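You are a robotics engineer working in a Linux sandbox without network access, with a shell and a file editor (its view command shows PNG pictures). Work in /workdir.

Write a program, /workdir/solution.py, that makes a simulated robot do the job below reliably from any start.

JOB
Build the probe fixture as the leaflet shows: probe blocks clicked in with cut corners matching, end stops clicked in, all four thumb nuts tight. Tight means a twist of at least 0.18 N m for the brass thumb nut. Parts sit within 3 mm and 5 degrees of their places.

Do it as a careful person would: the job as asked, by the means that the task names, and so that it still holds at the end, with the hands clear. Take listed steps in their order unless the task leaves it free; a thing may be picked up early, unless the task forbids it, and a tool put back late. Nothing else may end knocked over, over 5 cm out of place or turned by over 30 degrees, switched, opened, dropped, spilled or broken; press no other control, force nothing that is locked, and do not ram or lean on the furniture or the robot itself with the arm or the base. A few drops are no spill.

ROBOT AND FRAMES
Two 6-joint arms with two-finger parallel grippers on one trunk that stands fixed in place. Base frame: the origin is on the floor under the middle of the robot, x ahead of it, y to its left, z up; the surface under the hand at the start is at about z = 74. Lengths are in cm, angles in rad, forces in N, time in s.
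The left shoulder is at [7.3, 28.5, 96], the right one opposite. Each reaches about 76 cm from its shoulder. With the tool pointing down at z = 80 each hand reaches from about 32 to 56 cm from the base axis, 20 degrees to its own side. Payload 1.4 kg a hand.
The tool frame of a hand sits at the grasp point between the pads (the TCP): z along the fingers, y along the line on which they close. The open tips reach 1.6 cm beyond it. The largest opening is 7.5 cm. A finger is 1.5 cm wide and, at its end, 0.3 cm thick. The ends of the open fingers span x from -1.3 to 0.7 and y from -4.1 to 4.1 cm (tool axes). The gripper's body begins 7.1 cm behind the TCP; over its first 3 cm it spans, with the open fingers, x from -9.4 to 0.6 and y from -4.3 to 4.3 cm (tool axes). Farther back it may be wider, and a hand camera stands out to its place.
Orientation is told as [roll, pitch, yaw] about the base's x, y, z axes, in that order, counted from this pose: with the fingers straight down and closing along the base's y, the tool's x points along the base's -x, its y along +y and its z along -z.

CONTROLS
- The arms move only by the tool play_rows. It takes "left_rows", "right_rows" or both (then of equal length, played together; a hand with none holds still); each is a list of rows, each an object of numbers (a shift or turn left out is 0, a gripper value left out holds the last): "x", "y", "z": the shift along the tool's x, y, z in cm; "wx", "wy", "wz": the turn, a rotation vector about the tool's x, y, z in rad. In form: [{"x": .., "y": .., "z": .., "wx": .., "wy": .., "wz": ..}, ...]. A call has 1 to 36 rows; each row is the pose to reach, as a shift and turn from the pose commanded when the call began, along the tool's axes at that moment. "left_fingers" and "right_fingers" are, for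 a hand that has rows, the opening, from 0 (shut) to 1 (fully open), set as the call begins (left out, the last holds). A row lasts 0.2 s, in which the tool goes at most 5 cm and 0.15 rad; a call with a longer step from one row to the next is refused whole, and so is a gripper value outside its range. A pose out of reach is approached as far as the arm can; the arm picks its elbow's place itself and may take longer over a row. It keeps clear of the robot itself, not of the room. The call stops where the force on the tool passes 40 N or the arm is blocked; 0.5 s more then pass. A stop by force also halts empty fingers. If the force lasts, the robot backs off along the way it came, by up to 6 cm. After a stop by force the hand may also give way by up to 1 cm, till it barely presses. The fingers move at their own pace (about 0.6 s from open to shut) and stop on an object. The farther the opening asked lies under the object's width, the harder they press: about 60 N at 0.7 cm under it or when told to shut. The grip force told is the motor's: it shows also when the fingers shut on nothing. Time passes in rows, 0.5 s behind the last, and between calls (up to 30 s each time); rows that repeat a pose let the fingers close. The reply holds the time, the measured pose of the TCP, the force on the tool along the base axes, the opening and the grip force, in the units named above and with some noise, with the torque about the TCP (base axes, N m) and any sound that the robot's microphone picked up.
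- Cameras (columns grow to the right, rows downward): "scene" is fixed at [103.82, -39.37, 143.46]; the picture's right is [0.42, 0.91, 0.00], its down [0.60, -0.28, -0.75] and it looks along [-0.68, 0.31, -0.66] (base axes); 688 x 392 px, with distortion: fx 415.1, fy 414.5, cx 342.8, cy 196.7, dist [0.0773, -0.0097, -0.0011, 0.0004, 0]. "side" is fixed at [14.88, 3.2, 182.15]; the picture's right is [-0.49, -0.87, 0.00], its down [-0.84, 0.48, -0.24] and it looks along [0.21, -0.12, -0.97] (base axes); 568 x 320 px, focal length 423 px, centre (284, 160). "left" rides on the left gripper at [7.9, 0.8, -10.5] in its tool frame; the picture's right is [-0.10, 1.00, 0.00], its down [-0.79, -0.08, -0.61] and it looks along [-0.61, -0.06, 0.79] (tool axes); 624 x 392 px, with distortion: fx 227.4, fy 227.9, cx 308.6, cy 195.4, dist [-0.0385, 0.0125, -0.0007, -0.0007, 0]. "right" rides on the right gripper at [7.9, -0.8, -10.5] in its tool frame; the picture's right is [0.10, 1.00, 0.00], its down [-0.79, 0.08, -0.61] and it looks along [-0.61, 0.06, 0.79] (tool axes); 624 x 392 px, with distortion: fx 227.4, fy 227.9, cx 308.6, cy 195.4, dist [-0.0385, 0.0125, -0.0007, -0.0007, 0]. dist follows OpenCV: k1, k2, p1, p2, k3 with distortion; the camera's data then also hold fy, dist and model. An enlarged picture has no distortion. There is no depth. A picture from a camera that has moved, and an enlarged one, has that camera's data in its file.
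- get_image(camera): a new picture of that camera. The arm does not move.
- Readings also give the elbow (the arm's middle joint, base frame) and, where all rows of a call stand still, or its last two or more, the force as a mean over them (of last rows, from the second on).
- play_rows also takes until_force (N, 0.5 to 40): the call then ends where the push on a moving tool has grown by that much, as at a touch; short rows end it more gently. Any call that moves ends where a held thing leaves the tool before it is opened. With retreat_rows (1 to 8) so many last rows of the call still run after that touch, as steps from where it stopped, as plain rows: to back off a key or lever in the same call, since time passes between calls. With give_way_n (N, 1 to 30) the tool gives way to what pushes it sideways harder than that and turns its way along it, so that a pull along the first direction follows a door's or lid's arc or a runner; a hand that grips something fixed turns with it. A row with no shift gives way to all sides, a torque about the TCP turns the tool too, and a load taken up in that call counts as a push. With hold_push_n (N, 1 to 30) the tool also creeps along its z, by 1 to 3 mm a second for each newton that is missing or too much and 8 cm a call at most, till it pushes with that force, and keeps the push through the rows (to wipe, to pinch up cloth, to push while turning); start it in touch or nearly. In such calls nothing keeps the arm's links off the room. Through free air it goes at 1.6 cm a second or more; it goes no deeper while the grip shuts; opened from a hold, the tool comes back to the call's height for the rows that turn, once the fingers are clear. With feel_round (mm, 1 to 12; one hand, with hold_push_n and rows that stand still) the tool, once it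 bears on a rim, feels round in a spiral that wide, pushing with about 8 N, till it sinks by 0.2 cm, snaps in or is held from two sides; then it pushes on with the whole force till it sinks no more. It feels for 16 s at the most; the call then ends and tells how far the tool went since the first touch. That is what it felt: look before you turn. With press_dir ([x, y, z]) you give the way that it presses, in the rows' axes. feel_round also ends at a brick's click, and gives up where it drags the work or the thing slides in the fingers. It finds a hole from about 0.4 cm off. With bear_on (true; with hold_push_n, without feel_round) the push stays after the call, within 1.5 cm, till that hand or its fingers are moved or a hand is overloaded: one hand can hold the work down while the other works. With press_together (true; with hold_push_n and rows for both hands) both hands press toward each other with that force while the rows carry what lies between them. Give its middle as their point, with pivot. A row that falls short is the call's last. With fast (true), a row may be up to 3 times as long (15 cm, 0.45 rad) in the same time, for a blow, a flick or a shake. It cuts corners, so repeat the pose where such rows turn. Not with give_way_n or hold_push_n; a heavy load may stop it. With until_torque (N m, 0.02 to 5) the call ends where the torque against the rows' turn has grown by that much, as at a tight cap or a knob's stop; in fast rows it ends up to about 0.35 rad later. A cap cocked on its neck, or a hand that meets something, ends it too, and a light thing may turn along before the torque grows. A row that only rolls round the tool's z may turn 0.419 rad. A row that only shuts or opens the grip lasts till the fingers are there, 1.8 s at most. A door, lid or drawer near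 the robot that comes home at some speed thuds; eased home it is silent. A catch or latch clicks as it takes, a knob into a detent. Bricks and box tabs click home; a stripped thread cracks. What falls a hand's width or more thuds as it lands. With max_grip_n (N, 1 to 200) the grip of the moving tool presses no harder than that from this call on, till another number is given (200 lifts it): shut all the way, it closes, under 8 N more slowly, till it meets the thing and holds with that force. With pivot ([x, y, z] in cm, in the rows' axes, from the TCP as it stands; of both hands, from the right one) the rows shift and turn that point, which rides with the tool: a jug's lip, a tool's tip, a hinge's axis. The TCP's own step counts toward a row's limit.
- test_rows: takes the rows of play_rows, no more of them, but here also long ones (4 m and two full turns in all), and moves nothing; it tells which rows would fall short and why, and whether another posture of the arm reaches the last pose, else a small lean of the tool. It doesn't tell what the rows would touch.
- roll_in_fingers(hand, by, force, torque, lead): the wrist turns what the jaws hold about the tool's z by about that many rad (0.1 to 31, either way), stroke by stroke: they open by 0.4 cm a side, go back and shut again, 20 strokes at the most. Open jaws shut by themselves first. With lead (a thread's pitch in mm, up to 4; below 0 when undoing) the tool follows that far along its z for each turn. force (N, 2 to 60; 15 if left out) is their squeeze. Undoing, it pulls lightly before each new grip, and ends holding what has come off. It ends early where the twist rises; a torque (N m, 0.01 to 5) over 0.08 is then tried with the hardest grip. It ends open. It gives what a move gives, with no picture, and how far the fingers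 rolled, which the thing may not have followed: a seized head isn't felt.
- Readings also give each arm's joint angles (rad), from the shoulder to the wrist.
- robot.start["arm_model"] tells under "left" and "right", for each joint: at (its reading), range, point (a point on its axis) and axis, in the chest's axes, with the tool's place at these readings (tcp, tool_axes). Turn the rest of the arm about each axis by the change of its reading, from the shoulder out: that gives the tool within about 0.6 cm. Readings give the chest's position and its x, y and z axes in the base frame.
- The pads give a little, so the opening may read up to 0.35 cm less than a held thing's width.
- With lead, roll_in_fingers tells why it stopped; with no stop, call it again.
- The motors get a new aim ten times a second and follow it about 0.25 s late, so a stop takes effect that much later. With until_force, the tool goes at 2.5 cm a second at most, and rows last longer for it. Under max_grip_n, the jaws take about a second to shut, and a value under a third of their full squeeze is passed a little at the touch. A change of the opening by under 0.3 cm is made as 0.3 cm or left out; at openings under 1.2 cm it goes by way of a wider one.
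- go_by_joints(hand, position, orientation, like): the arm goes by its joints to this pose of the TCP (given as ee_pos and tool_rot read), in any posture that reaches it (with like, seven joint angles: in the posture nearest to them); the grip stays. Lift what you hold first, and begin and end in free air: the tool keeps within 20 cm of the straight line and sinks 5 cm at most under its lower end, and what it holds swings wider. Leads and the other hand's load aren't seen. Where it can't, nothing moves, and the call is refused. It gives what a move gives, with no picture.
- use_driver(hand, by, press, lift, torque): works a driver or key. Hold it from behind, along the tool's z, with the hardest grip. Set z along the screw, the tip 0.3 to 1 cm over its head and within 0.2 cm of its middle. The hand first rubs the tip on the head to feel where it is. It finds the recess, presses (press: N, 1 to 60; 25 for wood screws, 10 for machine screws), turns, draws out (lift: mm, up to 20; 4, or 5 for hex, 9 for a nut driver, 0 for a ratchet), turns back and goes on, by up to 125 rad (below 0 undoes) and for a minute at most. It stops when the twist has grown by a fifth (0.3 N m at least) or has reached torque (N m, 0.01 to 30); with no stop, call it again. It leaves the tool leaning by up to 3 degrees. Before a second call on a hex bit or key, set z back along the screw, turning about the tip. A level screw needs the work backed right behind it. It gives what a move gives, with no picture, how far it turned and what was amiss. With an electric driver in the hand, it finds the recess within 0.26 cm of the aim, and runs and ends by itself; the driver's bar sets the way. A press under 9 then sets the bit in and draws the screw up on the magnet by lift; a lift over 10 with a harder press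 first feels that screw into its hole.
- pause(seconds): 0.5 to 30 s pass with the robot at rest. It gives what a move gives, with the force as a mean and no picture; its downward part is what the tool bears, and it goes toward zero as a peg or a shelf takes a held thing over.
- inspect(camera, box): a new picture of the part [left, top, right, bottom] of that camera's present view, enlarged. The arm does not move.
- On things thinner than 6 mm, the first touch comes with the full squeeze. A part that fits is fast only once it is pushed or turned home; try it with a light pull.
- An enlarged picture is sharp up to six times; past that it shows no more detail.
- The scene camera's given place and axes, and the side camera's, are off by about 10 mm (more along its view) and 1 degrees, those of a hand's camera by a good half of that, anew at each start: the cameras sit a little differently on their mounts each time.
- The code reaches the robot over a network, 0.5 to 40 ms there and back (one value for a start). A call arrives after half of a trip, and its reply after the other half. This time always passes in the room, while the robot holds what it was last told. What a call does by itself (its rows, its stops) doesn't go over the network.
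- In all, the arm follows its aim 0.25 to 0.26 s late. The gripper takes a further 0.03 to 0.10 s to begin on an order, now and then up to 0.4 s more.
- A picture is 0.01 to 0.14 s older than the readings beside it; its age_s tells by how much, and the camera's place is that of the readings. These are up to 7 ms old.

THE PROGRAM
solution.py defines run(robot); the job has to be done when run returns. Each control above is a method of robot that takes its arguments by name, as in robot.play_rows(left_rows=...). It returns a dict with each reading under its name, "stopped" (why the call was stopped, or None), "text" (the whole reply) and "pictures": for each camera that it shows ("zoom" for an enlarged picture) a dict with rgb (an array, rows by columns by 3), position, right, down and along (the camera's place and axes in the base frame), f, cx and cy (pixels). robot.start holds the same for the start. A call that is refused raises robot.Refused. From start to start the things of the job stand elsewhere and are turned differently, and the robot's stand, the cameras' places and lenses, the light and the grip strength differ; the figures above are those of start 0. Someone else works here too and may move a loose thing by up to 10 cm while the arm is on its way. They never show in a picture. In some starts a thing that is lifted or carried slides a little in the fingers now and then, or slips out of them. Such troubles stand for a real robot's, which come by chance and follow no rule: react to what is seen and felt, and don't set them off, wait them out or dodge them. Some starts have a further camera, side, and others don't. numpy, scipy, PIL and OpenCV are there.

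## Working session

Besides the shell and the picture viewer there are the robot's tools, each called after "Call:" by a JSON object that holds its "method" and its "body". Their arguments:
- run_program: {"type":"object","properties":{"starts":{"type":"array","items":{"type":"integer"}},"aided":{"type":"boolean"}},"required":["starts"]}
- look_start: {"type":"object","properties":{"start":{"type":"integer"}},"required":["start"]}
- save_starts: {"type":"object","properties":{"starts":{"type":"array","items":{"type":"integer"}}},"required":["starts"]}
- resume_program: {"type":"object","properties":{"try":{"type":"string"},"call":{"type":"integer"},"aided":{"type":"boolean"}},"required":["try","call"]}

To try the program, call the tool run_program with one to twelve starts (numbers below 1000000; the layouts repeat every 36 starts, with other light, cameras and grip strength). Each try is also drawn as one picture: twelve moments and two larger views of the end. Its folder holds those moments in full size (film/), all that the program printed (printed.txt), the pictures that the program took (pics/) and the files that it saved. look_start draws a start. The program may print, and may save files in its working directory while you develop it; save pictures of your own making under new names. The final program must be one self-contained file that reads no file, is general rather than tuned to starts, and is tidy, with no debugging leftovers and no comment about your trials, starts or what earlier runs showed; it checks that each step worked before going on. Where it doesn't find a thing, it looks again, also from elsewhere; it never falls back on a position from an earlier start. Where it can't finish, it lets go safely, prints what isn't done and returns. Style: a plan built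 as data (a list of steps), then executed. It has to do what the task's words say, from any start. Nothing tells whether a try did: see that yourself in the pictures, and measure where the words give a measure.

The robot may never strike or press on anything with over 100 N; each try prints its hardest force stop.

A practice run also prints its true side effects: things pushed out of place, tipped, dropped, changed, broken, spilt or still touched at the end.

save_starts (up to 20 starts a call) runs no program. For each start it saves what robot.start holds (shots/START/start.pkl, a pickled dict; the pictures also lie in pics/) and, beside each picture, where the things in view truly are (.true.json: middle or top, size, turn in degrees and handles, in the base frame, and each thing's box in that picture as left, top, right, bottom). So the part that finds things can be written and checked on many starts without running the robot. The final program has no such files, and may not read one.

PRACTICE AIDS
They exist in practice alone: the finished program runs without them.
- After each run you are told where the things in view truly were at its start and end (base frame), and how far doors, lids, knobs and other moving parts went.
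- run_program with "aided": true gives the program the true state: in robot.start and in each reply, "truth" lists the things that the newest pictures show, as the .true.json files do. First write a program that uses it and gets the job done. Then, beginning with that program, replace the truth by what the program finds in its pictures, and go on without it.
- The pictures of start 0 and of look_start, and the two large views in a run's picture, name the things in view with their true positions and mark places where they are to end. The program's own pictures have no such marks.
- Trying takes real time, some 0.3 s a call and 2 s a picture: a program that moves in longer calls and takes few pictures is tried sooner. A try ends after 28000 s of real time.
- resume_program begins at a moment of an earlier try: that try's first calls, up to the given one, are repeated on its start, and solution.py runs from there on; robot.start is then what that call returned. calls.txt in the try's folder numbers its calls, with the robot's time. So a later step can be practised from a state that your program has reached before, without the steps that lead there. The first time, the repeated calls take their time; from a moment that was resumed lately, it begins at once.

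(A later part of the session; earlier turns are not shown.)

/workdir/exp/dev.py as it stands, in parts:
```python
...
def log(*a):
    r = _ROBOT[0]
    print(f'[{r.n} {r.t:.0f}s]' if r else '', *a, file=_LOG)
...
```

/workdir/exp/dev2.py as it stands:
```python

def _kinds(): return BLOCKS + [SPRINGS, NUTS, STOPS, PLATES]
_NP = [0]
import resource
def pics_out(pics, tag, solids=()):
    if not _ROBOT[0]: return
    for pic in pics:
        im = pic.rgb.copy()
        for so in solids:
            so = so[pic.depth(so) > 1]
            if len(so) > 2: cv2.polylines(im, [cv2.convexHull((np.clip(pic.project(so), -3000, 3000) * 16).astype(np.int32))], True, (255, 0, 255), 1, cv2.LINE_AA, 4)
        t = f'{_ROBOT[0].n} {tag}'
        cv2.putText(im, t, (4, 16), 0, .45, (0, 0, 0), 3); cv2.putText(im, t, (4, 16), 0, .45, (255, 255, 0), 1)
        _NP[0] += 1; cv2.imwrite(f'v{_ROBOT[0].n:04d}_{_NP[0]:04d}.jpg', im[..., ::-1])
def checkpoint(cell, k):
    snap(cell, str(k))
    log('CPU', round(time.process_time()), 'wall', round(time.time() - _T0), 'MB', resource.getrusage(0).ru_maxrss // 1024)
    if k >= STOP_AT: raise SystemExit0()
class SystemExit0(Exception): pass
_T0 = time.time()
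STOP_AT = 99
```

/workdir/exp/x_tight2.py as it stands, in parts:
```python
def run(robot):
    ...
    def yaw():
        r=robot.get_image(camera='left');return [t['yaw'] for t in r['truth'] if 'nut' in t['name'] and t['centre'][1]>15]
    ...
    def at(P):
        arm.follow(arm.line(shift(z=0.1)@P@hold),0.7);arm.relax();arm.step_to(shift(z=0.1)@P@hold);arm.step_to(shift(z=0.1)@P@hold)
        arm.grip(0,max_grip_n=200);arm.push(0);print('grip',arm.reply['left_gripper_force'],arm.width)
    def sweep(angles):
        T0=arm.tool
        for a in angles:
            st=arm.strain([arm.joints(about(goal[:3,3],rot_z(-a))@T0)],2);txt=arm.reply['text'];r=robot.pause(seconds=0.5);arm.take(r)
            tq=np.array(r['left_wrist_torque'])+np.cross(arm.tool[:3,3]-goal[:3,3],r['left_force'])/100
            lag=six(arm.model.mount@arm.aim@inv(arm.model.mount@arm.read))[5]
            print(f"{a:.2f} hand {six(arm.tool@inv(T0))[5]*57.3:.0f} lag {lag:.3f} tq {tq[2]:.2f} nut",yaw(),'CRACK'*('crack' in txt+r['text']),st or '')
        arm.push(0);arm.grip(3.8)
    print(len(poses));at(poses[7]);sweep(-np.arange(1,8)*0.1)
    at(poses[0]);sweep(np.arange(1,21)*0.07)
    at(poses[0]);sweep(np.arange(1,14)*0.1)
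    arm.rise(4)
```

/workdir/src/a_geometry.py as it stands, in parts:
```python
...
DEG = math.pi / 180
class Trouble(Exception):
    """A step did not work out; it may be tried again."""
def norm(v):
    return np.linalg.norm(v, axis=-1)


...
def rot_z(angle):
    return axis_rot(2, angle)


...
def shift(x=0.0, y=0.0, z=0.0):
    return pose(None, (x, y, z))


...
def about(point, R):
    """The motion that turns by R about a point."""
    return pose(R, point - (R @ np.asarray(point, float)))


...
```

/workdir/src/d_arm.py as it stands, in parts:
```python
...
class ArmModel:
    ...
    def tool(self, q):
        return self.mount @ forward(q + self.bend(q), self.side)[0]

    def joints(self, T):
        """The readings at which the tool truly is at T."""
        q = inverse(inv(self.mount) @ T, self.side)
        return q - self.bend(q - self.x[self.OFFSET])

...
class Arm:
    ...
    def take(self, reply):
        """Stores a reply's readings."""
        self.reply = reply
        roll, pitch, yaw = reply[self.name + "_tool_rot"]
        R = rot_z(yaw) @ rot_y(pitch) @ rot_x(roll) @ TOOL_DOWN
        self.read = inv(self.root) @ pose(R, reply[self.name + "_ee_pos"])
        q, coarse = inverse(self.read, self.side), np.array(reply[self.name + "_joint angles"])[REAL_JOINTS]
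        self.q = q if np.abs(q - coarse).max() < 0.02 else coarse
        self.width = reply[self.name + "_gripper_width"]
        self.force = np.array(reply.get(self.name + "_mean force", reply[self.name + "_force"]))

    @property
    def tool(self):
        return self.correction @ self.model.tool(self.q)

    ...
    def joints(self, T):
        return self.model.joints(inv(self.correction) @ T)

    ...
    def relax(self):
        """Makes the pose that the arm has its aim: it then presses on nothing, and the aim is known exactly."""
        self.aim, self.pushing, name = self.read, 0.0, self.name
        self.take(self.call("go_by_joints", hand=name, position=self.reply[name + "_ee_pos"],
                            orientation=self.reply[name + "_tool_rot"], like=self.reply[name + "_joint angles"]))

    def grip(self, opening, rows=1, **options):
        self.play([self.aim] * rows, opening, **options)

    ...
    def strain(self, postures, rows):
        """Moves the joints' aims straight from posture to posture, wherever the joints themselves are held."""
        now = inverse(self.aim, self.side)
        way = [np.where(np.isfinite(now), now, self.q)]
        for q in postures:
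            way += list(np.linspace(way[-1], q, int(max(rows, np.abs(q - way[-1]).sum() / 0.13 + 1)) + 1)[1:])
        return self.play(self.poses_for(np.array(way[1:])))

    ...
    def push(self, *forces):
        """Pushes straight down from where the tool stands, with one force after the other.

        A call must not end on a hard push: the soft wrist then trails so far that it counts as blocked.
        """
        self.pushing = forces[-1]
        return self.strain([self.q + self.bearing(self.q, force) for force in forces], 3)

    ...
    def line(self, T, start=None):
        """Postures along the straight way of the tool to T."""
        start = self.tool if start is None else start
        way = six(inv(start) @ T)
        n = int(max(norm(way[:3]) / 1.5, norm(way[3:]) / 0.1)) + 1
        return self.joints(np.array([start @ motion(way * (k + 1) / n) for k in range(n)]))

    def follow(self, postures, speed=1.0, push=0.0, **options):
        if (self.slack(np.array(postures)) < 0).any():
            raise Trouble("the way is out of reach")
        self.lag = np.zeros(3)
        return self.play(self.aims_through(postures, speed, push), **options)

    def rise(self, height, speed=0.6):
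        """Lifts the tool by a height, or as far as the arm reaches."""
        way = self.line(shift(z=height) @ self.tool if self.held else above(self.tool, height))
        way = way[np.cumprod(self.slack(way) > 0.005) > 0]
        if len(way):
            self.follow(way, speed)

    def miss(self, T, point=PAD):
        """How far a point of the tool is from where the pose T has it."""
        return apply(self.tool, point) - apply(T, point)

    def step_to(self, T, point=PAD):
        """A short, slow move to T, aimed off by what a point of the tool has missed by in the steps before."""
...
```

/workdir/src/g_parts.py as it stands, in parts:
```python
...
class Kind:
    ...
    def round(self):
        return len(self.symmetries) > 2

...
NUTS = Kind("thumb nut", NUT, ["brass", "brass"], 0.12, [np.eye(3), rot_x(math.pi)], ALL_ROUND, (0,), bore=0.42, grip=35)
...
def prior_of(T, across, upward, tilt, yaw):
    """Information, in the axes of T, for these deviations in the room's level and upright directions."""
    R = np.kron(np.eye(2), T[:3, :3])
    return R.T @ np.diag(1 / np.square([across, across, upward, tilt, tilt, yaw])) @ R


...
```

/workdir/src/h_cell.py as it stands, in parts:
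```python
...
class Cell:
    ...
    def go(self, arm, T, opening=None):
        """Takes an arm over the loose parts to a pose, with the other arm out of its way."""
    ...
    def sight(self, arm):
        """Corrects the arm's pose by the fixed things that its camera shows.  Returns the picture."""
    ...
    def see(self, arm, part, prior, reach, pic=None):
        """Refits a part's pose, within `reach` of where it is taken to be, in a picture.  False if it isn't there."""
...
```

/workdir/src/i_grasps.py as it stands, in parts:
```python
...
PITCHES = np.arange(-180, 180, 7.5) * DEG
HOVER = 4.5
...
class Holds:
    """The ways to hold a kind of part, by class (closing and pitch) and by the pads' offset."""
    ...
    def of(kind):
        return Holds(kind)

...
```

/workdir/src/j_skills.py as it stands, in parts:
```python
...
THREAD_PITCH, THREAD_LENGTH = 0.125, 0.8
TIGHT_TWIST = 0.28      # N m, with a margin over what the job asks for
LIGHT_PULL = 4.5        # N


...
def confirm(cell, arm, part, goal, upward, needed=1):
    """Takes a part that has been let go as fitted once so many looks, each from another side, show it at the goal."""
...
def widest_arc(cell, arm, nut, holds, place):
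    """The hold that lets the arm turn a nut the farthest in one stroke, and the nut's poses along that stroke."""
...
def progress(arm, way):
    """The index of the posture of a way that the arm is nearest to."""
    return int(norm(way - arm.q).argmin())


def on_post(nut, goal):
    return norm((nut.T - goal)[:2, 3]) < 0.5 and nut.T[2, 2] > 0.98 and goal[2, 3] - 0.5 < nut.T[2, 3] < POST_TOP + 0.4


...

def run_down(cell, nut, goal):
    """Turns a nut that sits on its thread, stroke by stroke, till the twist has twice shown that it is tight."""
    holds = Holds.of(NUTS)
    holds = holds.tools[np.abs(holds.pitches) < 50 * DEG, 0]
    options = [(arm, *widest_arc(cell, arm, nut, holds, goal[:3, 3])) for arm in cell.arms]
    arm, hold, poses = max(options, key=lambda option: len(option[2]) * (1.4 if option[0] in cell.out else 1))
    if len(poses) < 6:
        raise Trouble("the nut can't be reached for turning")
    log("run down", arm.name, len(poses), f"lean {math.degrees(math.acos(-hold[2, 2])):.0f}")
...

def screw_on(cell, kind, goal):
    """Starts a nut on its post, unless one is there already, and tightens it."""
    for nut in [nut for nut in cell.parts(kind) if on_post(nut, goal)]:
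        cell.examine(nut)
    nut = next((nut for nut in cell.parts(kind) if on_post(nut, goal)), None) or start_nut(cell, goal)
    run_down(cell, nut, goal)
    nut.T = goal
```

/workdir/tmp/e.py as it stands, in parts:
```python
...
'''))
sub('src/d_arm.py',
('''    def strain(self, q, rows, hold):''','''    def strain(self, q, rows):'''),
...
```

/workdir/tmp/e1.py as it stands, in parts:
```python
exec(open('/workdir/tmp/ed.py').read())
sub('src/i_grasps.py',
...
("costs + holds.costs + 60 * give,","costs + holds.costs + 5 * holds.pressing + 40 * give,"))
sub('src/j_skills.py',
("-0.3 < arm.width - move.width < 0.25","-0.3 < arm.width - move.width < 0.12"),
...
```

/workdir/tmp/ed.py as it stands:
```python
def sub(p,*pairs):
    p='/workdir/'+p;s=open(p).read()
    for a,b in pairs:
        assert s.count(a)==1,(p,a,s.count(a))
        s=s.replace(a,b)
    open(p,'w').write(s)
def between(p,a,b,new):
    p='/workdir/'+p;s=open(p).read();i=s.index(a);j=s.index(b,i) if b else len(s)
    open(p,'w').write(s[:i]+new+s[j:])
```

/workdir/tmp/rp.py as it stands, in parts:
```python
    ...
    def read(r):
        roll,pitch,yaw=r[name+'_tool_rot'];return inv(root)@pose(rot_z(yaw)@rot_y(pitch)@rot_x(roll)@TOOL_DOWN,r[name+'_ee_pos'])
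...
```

```bash
cd /workdir
python3 - <<'E'
exec(open('tmp/ed.py').read())
between('src/j_skills.py','def run_down','def screw_on','''def retake(arm, nut, way, start, squeeze):
    """Brings the open fingers back along the way of a stroke to its start, and closes them on the nut."""
    if progress(arm, way):
        arm.follow(way[progress(arm, way)::-1], 2.0, fast=True)
    arm.relax()
    for _ in range(2):
        if norm(arm.miss(start) * [1, 1, 0.5]) > 0.12:
            arm.step_to(start)
    arm.grip(0, max_grip_n=squeeze)
    if arm.width < 2.0:
        nut.sure = False
        raise Trouble("the nut is not on its post")
    arm.push(0)


def cinch(arm, post):
    """Turns the nut in the fingers on in small steps, feeling its twist after each.  Returns the highest twist."""
    start, twists_felt = arm.tool, [0.0]
    while len(twists_felt) < 9 and twists_felt[-1] < FULL_TWIST:
        arm.strain([arm.joints(about(post, rot_z(-0.07 * len(twists_felt))) @ start)], 2)
        twists_felt.append(arm.torque[2] + np.cross(arm.tool[:3, 3] - post, arm.force)[2] / 100)
    log("cinch", np.array(twists_felt), arm.reply[arm.name + "_gripper_force"])
    arm.push(0)
    return max(twists_felt)


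def run_down(cell, nut, goal):
    """Spins a nut that sits on its thread down, stroke by stroke, and tightens it with a hard grip."""
    holds = Holds.of(NUTS)
    holds = holds.tools[np.abs(holds.pitches) < 50 * DEG, 0]
    options = [(arm, *widest_arc(cell, arm, nut, holds, goal[:3, 3])) for arm in cell.arms]
    arm, hold, poses = max(options, key=lambda option: len(option[2]) * (1.4 if option[0] in cell.out else 1))
    if len(poses) < 6:
        raise Trouble("the nut can't be reached for turning")
    log("run down", arm.name, len(poses), f"lean {math.degrees(math.acos(-hold[2, 2])):.0f}")
    opening, advance = 3.8, THREAD_PITCH * (len(poses) - 1) / len(PITCHES)
    cell.go(arm, shift(z=HOVER) @ poses[0] @ hold, opening)
    cell.sight(arm)
    if not cell.see(arm, nut, prior_of(nut.T, 0.1, 0.3, 0.03, 0.01), 0.6) or not on_post(nut, goal):
        nut.sure = False
        raise Trouble("the nut is not on its post")
    height = np.clip(nut.T[2, 3] - goal[2, 3], 0, THREAD_LENGTH)
    arm.follow(arm.line(shift(z=height) @ poses[0] @ hold), 0.5)
    for _ in range(int((height + 0.35) / advance) + 4):
        start, way = shift(z=height) @ poses[0] @ hold, arm.joints(shift(z=height) @ poses @ hold)
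        retake(arm, nut, way, start, NUTS.grip)
        stopped = arm.follow(way, until_torque=SEATING_TWIST)
        log("stroke", round(height, 2), stopped and stopped[:50], progress(arm, way), arm.miss(shift(z=height) @ poses[progress(arm, way)] @ hold) * 10)
        height = max(height - advance * progress(arm, way) / (len(way) - 1), 0)
        arm.grip(opening)
        if stopped or not height:
            retake(arm, nut, way, start, HARD_GRIP)
            twist = cinch(arm, goal[:3, 3])
            arm.grip(opening)
            if twist > TIGHT_TWIST:
                arm.rise(HOVER)
                confirm(cell, arm, nut, goal, 0.4)
                return
    raise Trouble("the nut doesn't get tight")


''')
sub('src/j_skills.py',('''TIGHT_TWIST = 0.28      # N m, with a margin over what the job asks for
LIGHT_PULL = 4.5        # N
''','''LIGHT_PULL, HARD_GRIP = 4.5, 60     # N
# Twists as they are read, in N m.  The joints' friction adds about 0.1 to the nut's, which has to be 0.18 at least.
SEATING_TWIST, TIGHT_TWIST, FULL_TWIST = 0.28, 0.35, 0.48
'''))
sub('src/d_arm.py',('''        self.force = np.array(reply.get(self.name + "_mean force", reply[self.name + "_force"]))
''','''        self.force, self.torque = np.array(reply[self.name + "_force"]), np.array(reply[self.name + "_wrist_torque"])
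'''))
s=open('exp/x_tight2.py').read()
i=s.index("    print(len(poses));at")
s=s[:i]+'''    for rep in range(2):
        at(poses[-1]);sweep([-0.6,-1.2,-1.6-0.15*rep]);arm.rise(HOVER)
        nut.T=shift(z=0.1)@goal;run_down(cell,nut,goal);nut.T=goal
        cell.go(arm,shift(z=HOVER)@poses[-1]@hold,3.8);cell.sight(arm);print('AFTER',yaw())
'''
open('exp/x_tight3.py','w').write(s)
E
./build.sh exp/dev.py exp/dev2.py exp/x_tight3.py
```

```text
(no output)
```

Call:
{"method": "resume_program", "body": {"try": "runs/045_start205", "call": 822, "aided": true}}

```text
start 205: the program ran to its end; ended at 1449 s after 122 calls; force stops 0; side effects: none; picture: runs/052_start205/film.png
truly, at the start (base frame, cm): white floating plate middle [54.8, 41.6, 75.3], turned -71.0 degrees; steel spring middle [65.7, -18.3, 74.7], turned 90.0 degrees; steel spring middle [67.1, -13.9, 75.3], turned 136.0 degrees; steel spring middle [39.9, -11.1, 75.3], turned 79.0 degrees; steel spring middle [58.0, -35.8, 75.3], turned -74.0 degrees; red probe block middle [61.0, -22.3, 76.3], turned -90.0 degrees; yellow probe block middle [42.2, 19.4, 75.5], turned 164.0 degrees; blue probe block middle [61.0, -16.8, 76.3], turned -90.0 degrees; green probe block middle [71.7, -33.7, 75.5], turned -66.0 degrees; brass thumb nut middle [39.0, -3.3, 75.0], turned 173.0 degrees; orange end stop middle [55.2, -11.3, 75.8], turned -90.0 degrees; brass thumb nut middle [44.8, -16.8, 75.7], turned -90.0 degrees; orange end stop middle [55.2, -16.8, 75.8], turned -90.0 degrees; brass thumb nut middle [44.8, -22.3, 75.7], turned -90.0 degrees; orange end stop middle [55.2, -22.3, 75.8], turned -90.0 degrees; brass thumb nut middle [36.1, -31.2, 75.0], turned 156.0 degrees
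truly, at the end (base frame, cm): white floating plate middle [54.9, 8.1, 79.7], turned -90.0 degrees; steel spring middle [49.1, 17.3, 77.1], turned -74.0 degrees; steel spring middle [60.8, -1.2, 77.1], turned 150.0 degrees; steel spring middle [60.8, 17.2, 77.1], turned 95.0 degrees; red probe block middle [58.3, 10.0, 77.4], turned -90.0 degrees; yellow probe block middle [58.3, 6.1, 77.4], turned -90.0 degrees; blue probe block middle [51.7, 10.0, 77.4], turned -89.0 degrees; green probe block middle [51.7, 6.1, 77.4], turned -90.0 degrees; brass thumb nut middle [39.1, -39.5, 75.0], turned 133.0 degrees; orange end stop middle [55.2, -11.2, 75.8], turned -90.0 degrees; brass thumb nut middle [60.8, 17.2, 80.0], turned 71.0 degrees; orange end stop middle [55.2, -16.7, 75.8], turned -90.0 degrees; brass thumb nut middle [44.8, -22.2, 75.7], turned -90.0 degrees; orange end stop middle [55.2, -22.2, 75.8], turned -90.0 degrees; brass thumb nut middle [36.1, -31.2, 75.0], turned 156.0 degrees; orange end stop middle [55.2, -27.7, 75.8], turned -90.0 degrees
lean 37.5 before [82.0]
grip 54.2 2.5
-0.60 hand 34 lag 0.014 tq -0.08 nut [114.0]  
-1.20 hand 68 lag 0.016 tq -0.05 nut [148.0]  
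-1.60 hand 91 lag 0.013 tq -0.07 nut [171.0]  
AFTER [68.0]
grip 53.7 2.44
-0.60 hand 33 lag 0.016 tq -0.09 nut [100.0]  
-1.20 hand 68 lag 0.015 tq -0.08 nut [134.0]  
-1.75 hand 99 lag 0.019 tq -0.04 nut [166.0]  
AFTER [71.0]
```

```bash
cd /workdir; grep -E "stroke|cinch|DONE|TROUBLE|Trace|run down" runs/052_start205/log.txt | cut -c1-150
```

```text
[38 1346s] run down left 16 lean 38
[48 1361s] stroke 0.15 stopped in row 20 (left hand): the torque grew by  13 [ 0.39 -1.04  0.52]
[61 1376s] cinch [0.   0.3  0.31 0.47 0.27 0.36 0.44 0.47 0.69] 53.8
[88 1409s] run down left 16 lean 38
[100 1425s] stroke 0.15 stopped in row 21 (left hand): the torque grew by  13 [ 0.89 -2.6   1.98]
[113 1441s] cinch [0.   0.09 0.18 0.29 0.33 0.4  0.63] 53.8
```

```bash
cd /workdir && cat build.sh && wc -l src/*.py && ls exp runs | head -120 && cat src/k_plan.py
```

```text
#!/bin/bash
# build.sh [experiment files...]
cd /workdir; cat src/[a-z]_*.py "$@" > solution.py; python3 -m py_compile solution.py
   177 src/a_geometry.py
    66 src/b_shapes.py
   280 src/c_vision.py
   374 src/d_arm.py
   124 src/e_room.py
   171 src/f_board.py
   332 src/g_parts.py
   340 src/h_cell.py
   248 src/i_grasps.py
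   464 src/j_skills.py
    84 src/k_plan.py
  2660 total
exp:
att.py
calib.py
common.py
dev.py
dev2.py
full.py
geo.py
grip.py
hand.py
k1.py
lab.py
meas.py
meas2.py
p2.py
p3.py
prec.py
r1.py
res.py
stop.py
surv.py
tail.py
x1.py
x2.py
x205.py
x3.py
x4.py
x5.py
x6.py
x_tight.py
x_tight2.py
x_tight3.py

runs:
014_start10
014_start16
014_start22
014_start26
014_start35
014_start7
031_start12
031_start14
031_start19
031_start2
031_start21
031_start24
031_start5
032_start0
032_start18
032_start20
032_start28
032_start31
032_start33
033_start1
033_start10
033_start12
033_start16
033_start18
033_start22
033_start25
033_start28
033_start31
033_start33
033_start4
033_start7
034_start36
034_start37
034_start38
034_start39
034_start40
034_start41
034_start42
034_start43
034_start44
034_start45
034_start46
034_start47
035_start37
035_start48
035_start49
035_start50
035_start51
035_start52
035_start53
035_start54
035_start55
035_start56
035_start57
035_start58
036_start59
036_start60
036_start61
036_start62
036_start63
036_start64
036_start65
036_start66
036_start67
036_start68
036_start69
036_start70
037_start104
037_start107
037_start75
037_start76
037_start77
037_start79
037_start81
037_start84
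037_start85
037_start88
037_start93
037_start97
038_start84
039_start84
040_start84
041_start109
041_start110
041_start113
041_start114


# ---------------------------------------------------------------- the plan

@dataclass
class Step:
    task: str
    skill: callable
    kind: Kind
    carrier: str        # the thing that takes the part
    place: tuple        # the part's place on it


SIDES = {(True, True): "far left", (True, False): "far right", (False, True): "near left", (False, False): "near right"}


def corner(at):
    return SIDES[at[0] > 0, at[1] > 0]


PLAN = ([Step(f"click in the {kind.name}", click_in, kind, "base", (*at, BOARD_TOP + 0.1)) for kind, at in zip(BLOCKS, SOCKETS)]
        + [Step(f"put a spring on the {corner(at)} post", slip_over, SPRINGS, "base", (*at, BOARD_TOP)) for at in POSTS]
        + [Step("lay the floating plate on the springs", slip_over, PLATES, "base", (0, 0, BOARD_TOP + 2.6))]
        + [Step(f"tighten a thumb nut on the {corner(at)} post", screw_on, NUTS, "base", (*at, BOARD_TOP + 2.6 + PLATE_TOP))
           for at in POSTS]
        + [Step(f"click in end stop {k + 1}", click_in, STOPS, PLATES.name, (*at, PLATE_TOP + 0.1)) for k, at in enumerate(POCKETS)])
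ATTEMPTS = 8


def clear_hands(cell):
    """Lifts the working hand away and puts down what it holds."""
    for arm in list(cell.out):
        arm.push(0)
        if not arm.held and arm.reply[arm.name + "_gripper_force"] > 3:
            arm.grip(arm.width + NARROW)
        arm.rise(max(POST_TOP + 2 - arm.tool[2, 3], 1.5), 0.5)
        with contextlib.suppress(Trouble):
            if arm.held:
                set_aside(cell, arm)
        if arm.held:
            set_down_here(cell, arm)


def carry_out(cell, step):
    """Tries a step till it has worked.  Returns what stood in its way if it never did."""
    trouble = None
    for _ in range(ATTEMPTS):
        try:
            if trouble:
                clear_hands(cell)
            step.skill(cell, step.kind, cell.named(step.carrier).T @ shift(*step.place))
            return None
        except (Trouble, cell.arms[0].robot.Refused) as error:
            log("TROUBLE", step.task, "-", error)
            trouble = error
    return trouble


def withdraw(cell):
    """Leaves both hands empty and clear of the work."""
    for action in (lambda: clear_hands(cell), lambda: [cell.park(arm) for arm in list(cell.out)]):
        try:
            action()
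        except (Trouble, cell.arms[0].robot.Refused) as error:
            print("While withdrawing:", error)


def run(robot):
    cell, left = Cell(robot), list(PLAN)
    try:
        cell.survey()
        checkpoint(cell, 0)
        while left:
            trouble = carry_out(cell, left[0])
            if trouble:
                raise trouble
            log("DONE", left[0].task)
            left.pop(0)
            checkpoint(cell, len(PLAN) - len(left))
    except (Trouble, robot.Refused) as error:
        print(f"Gave up: {error}. Not done: " + "; ".join(step.task for step in left) + ".")
    else:
        print("The probe fixture is built.")
    withdraw(cell)
```

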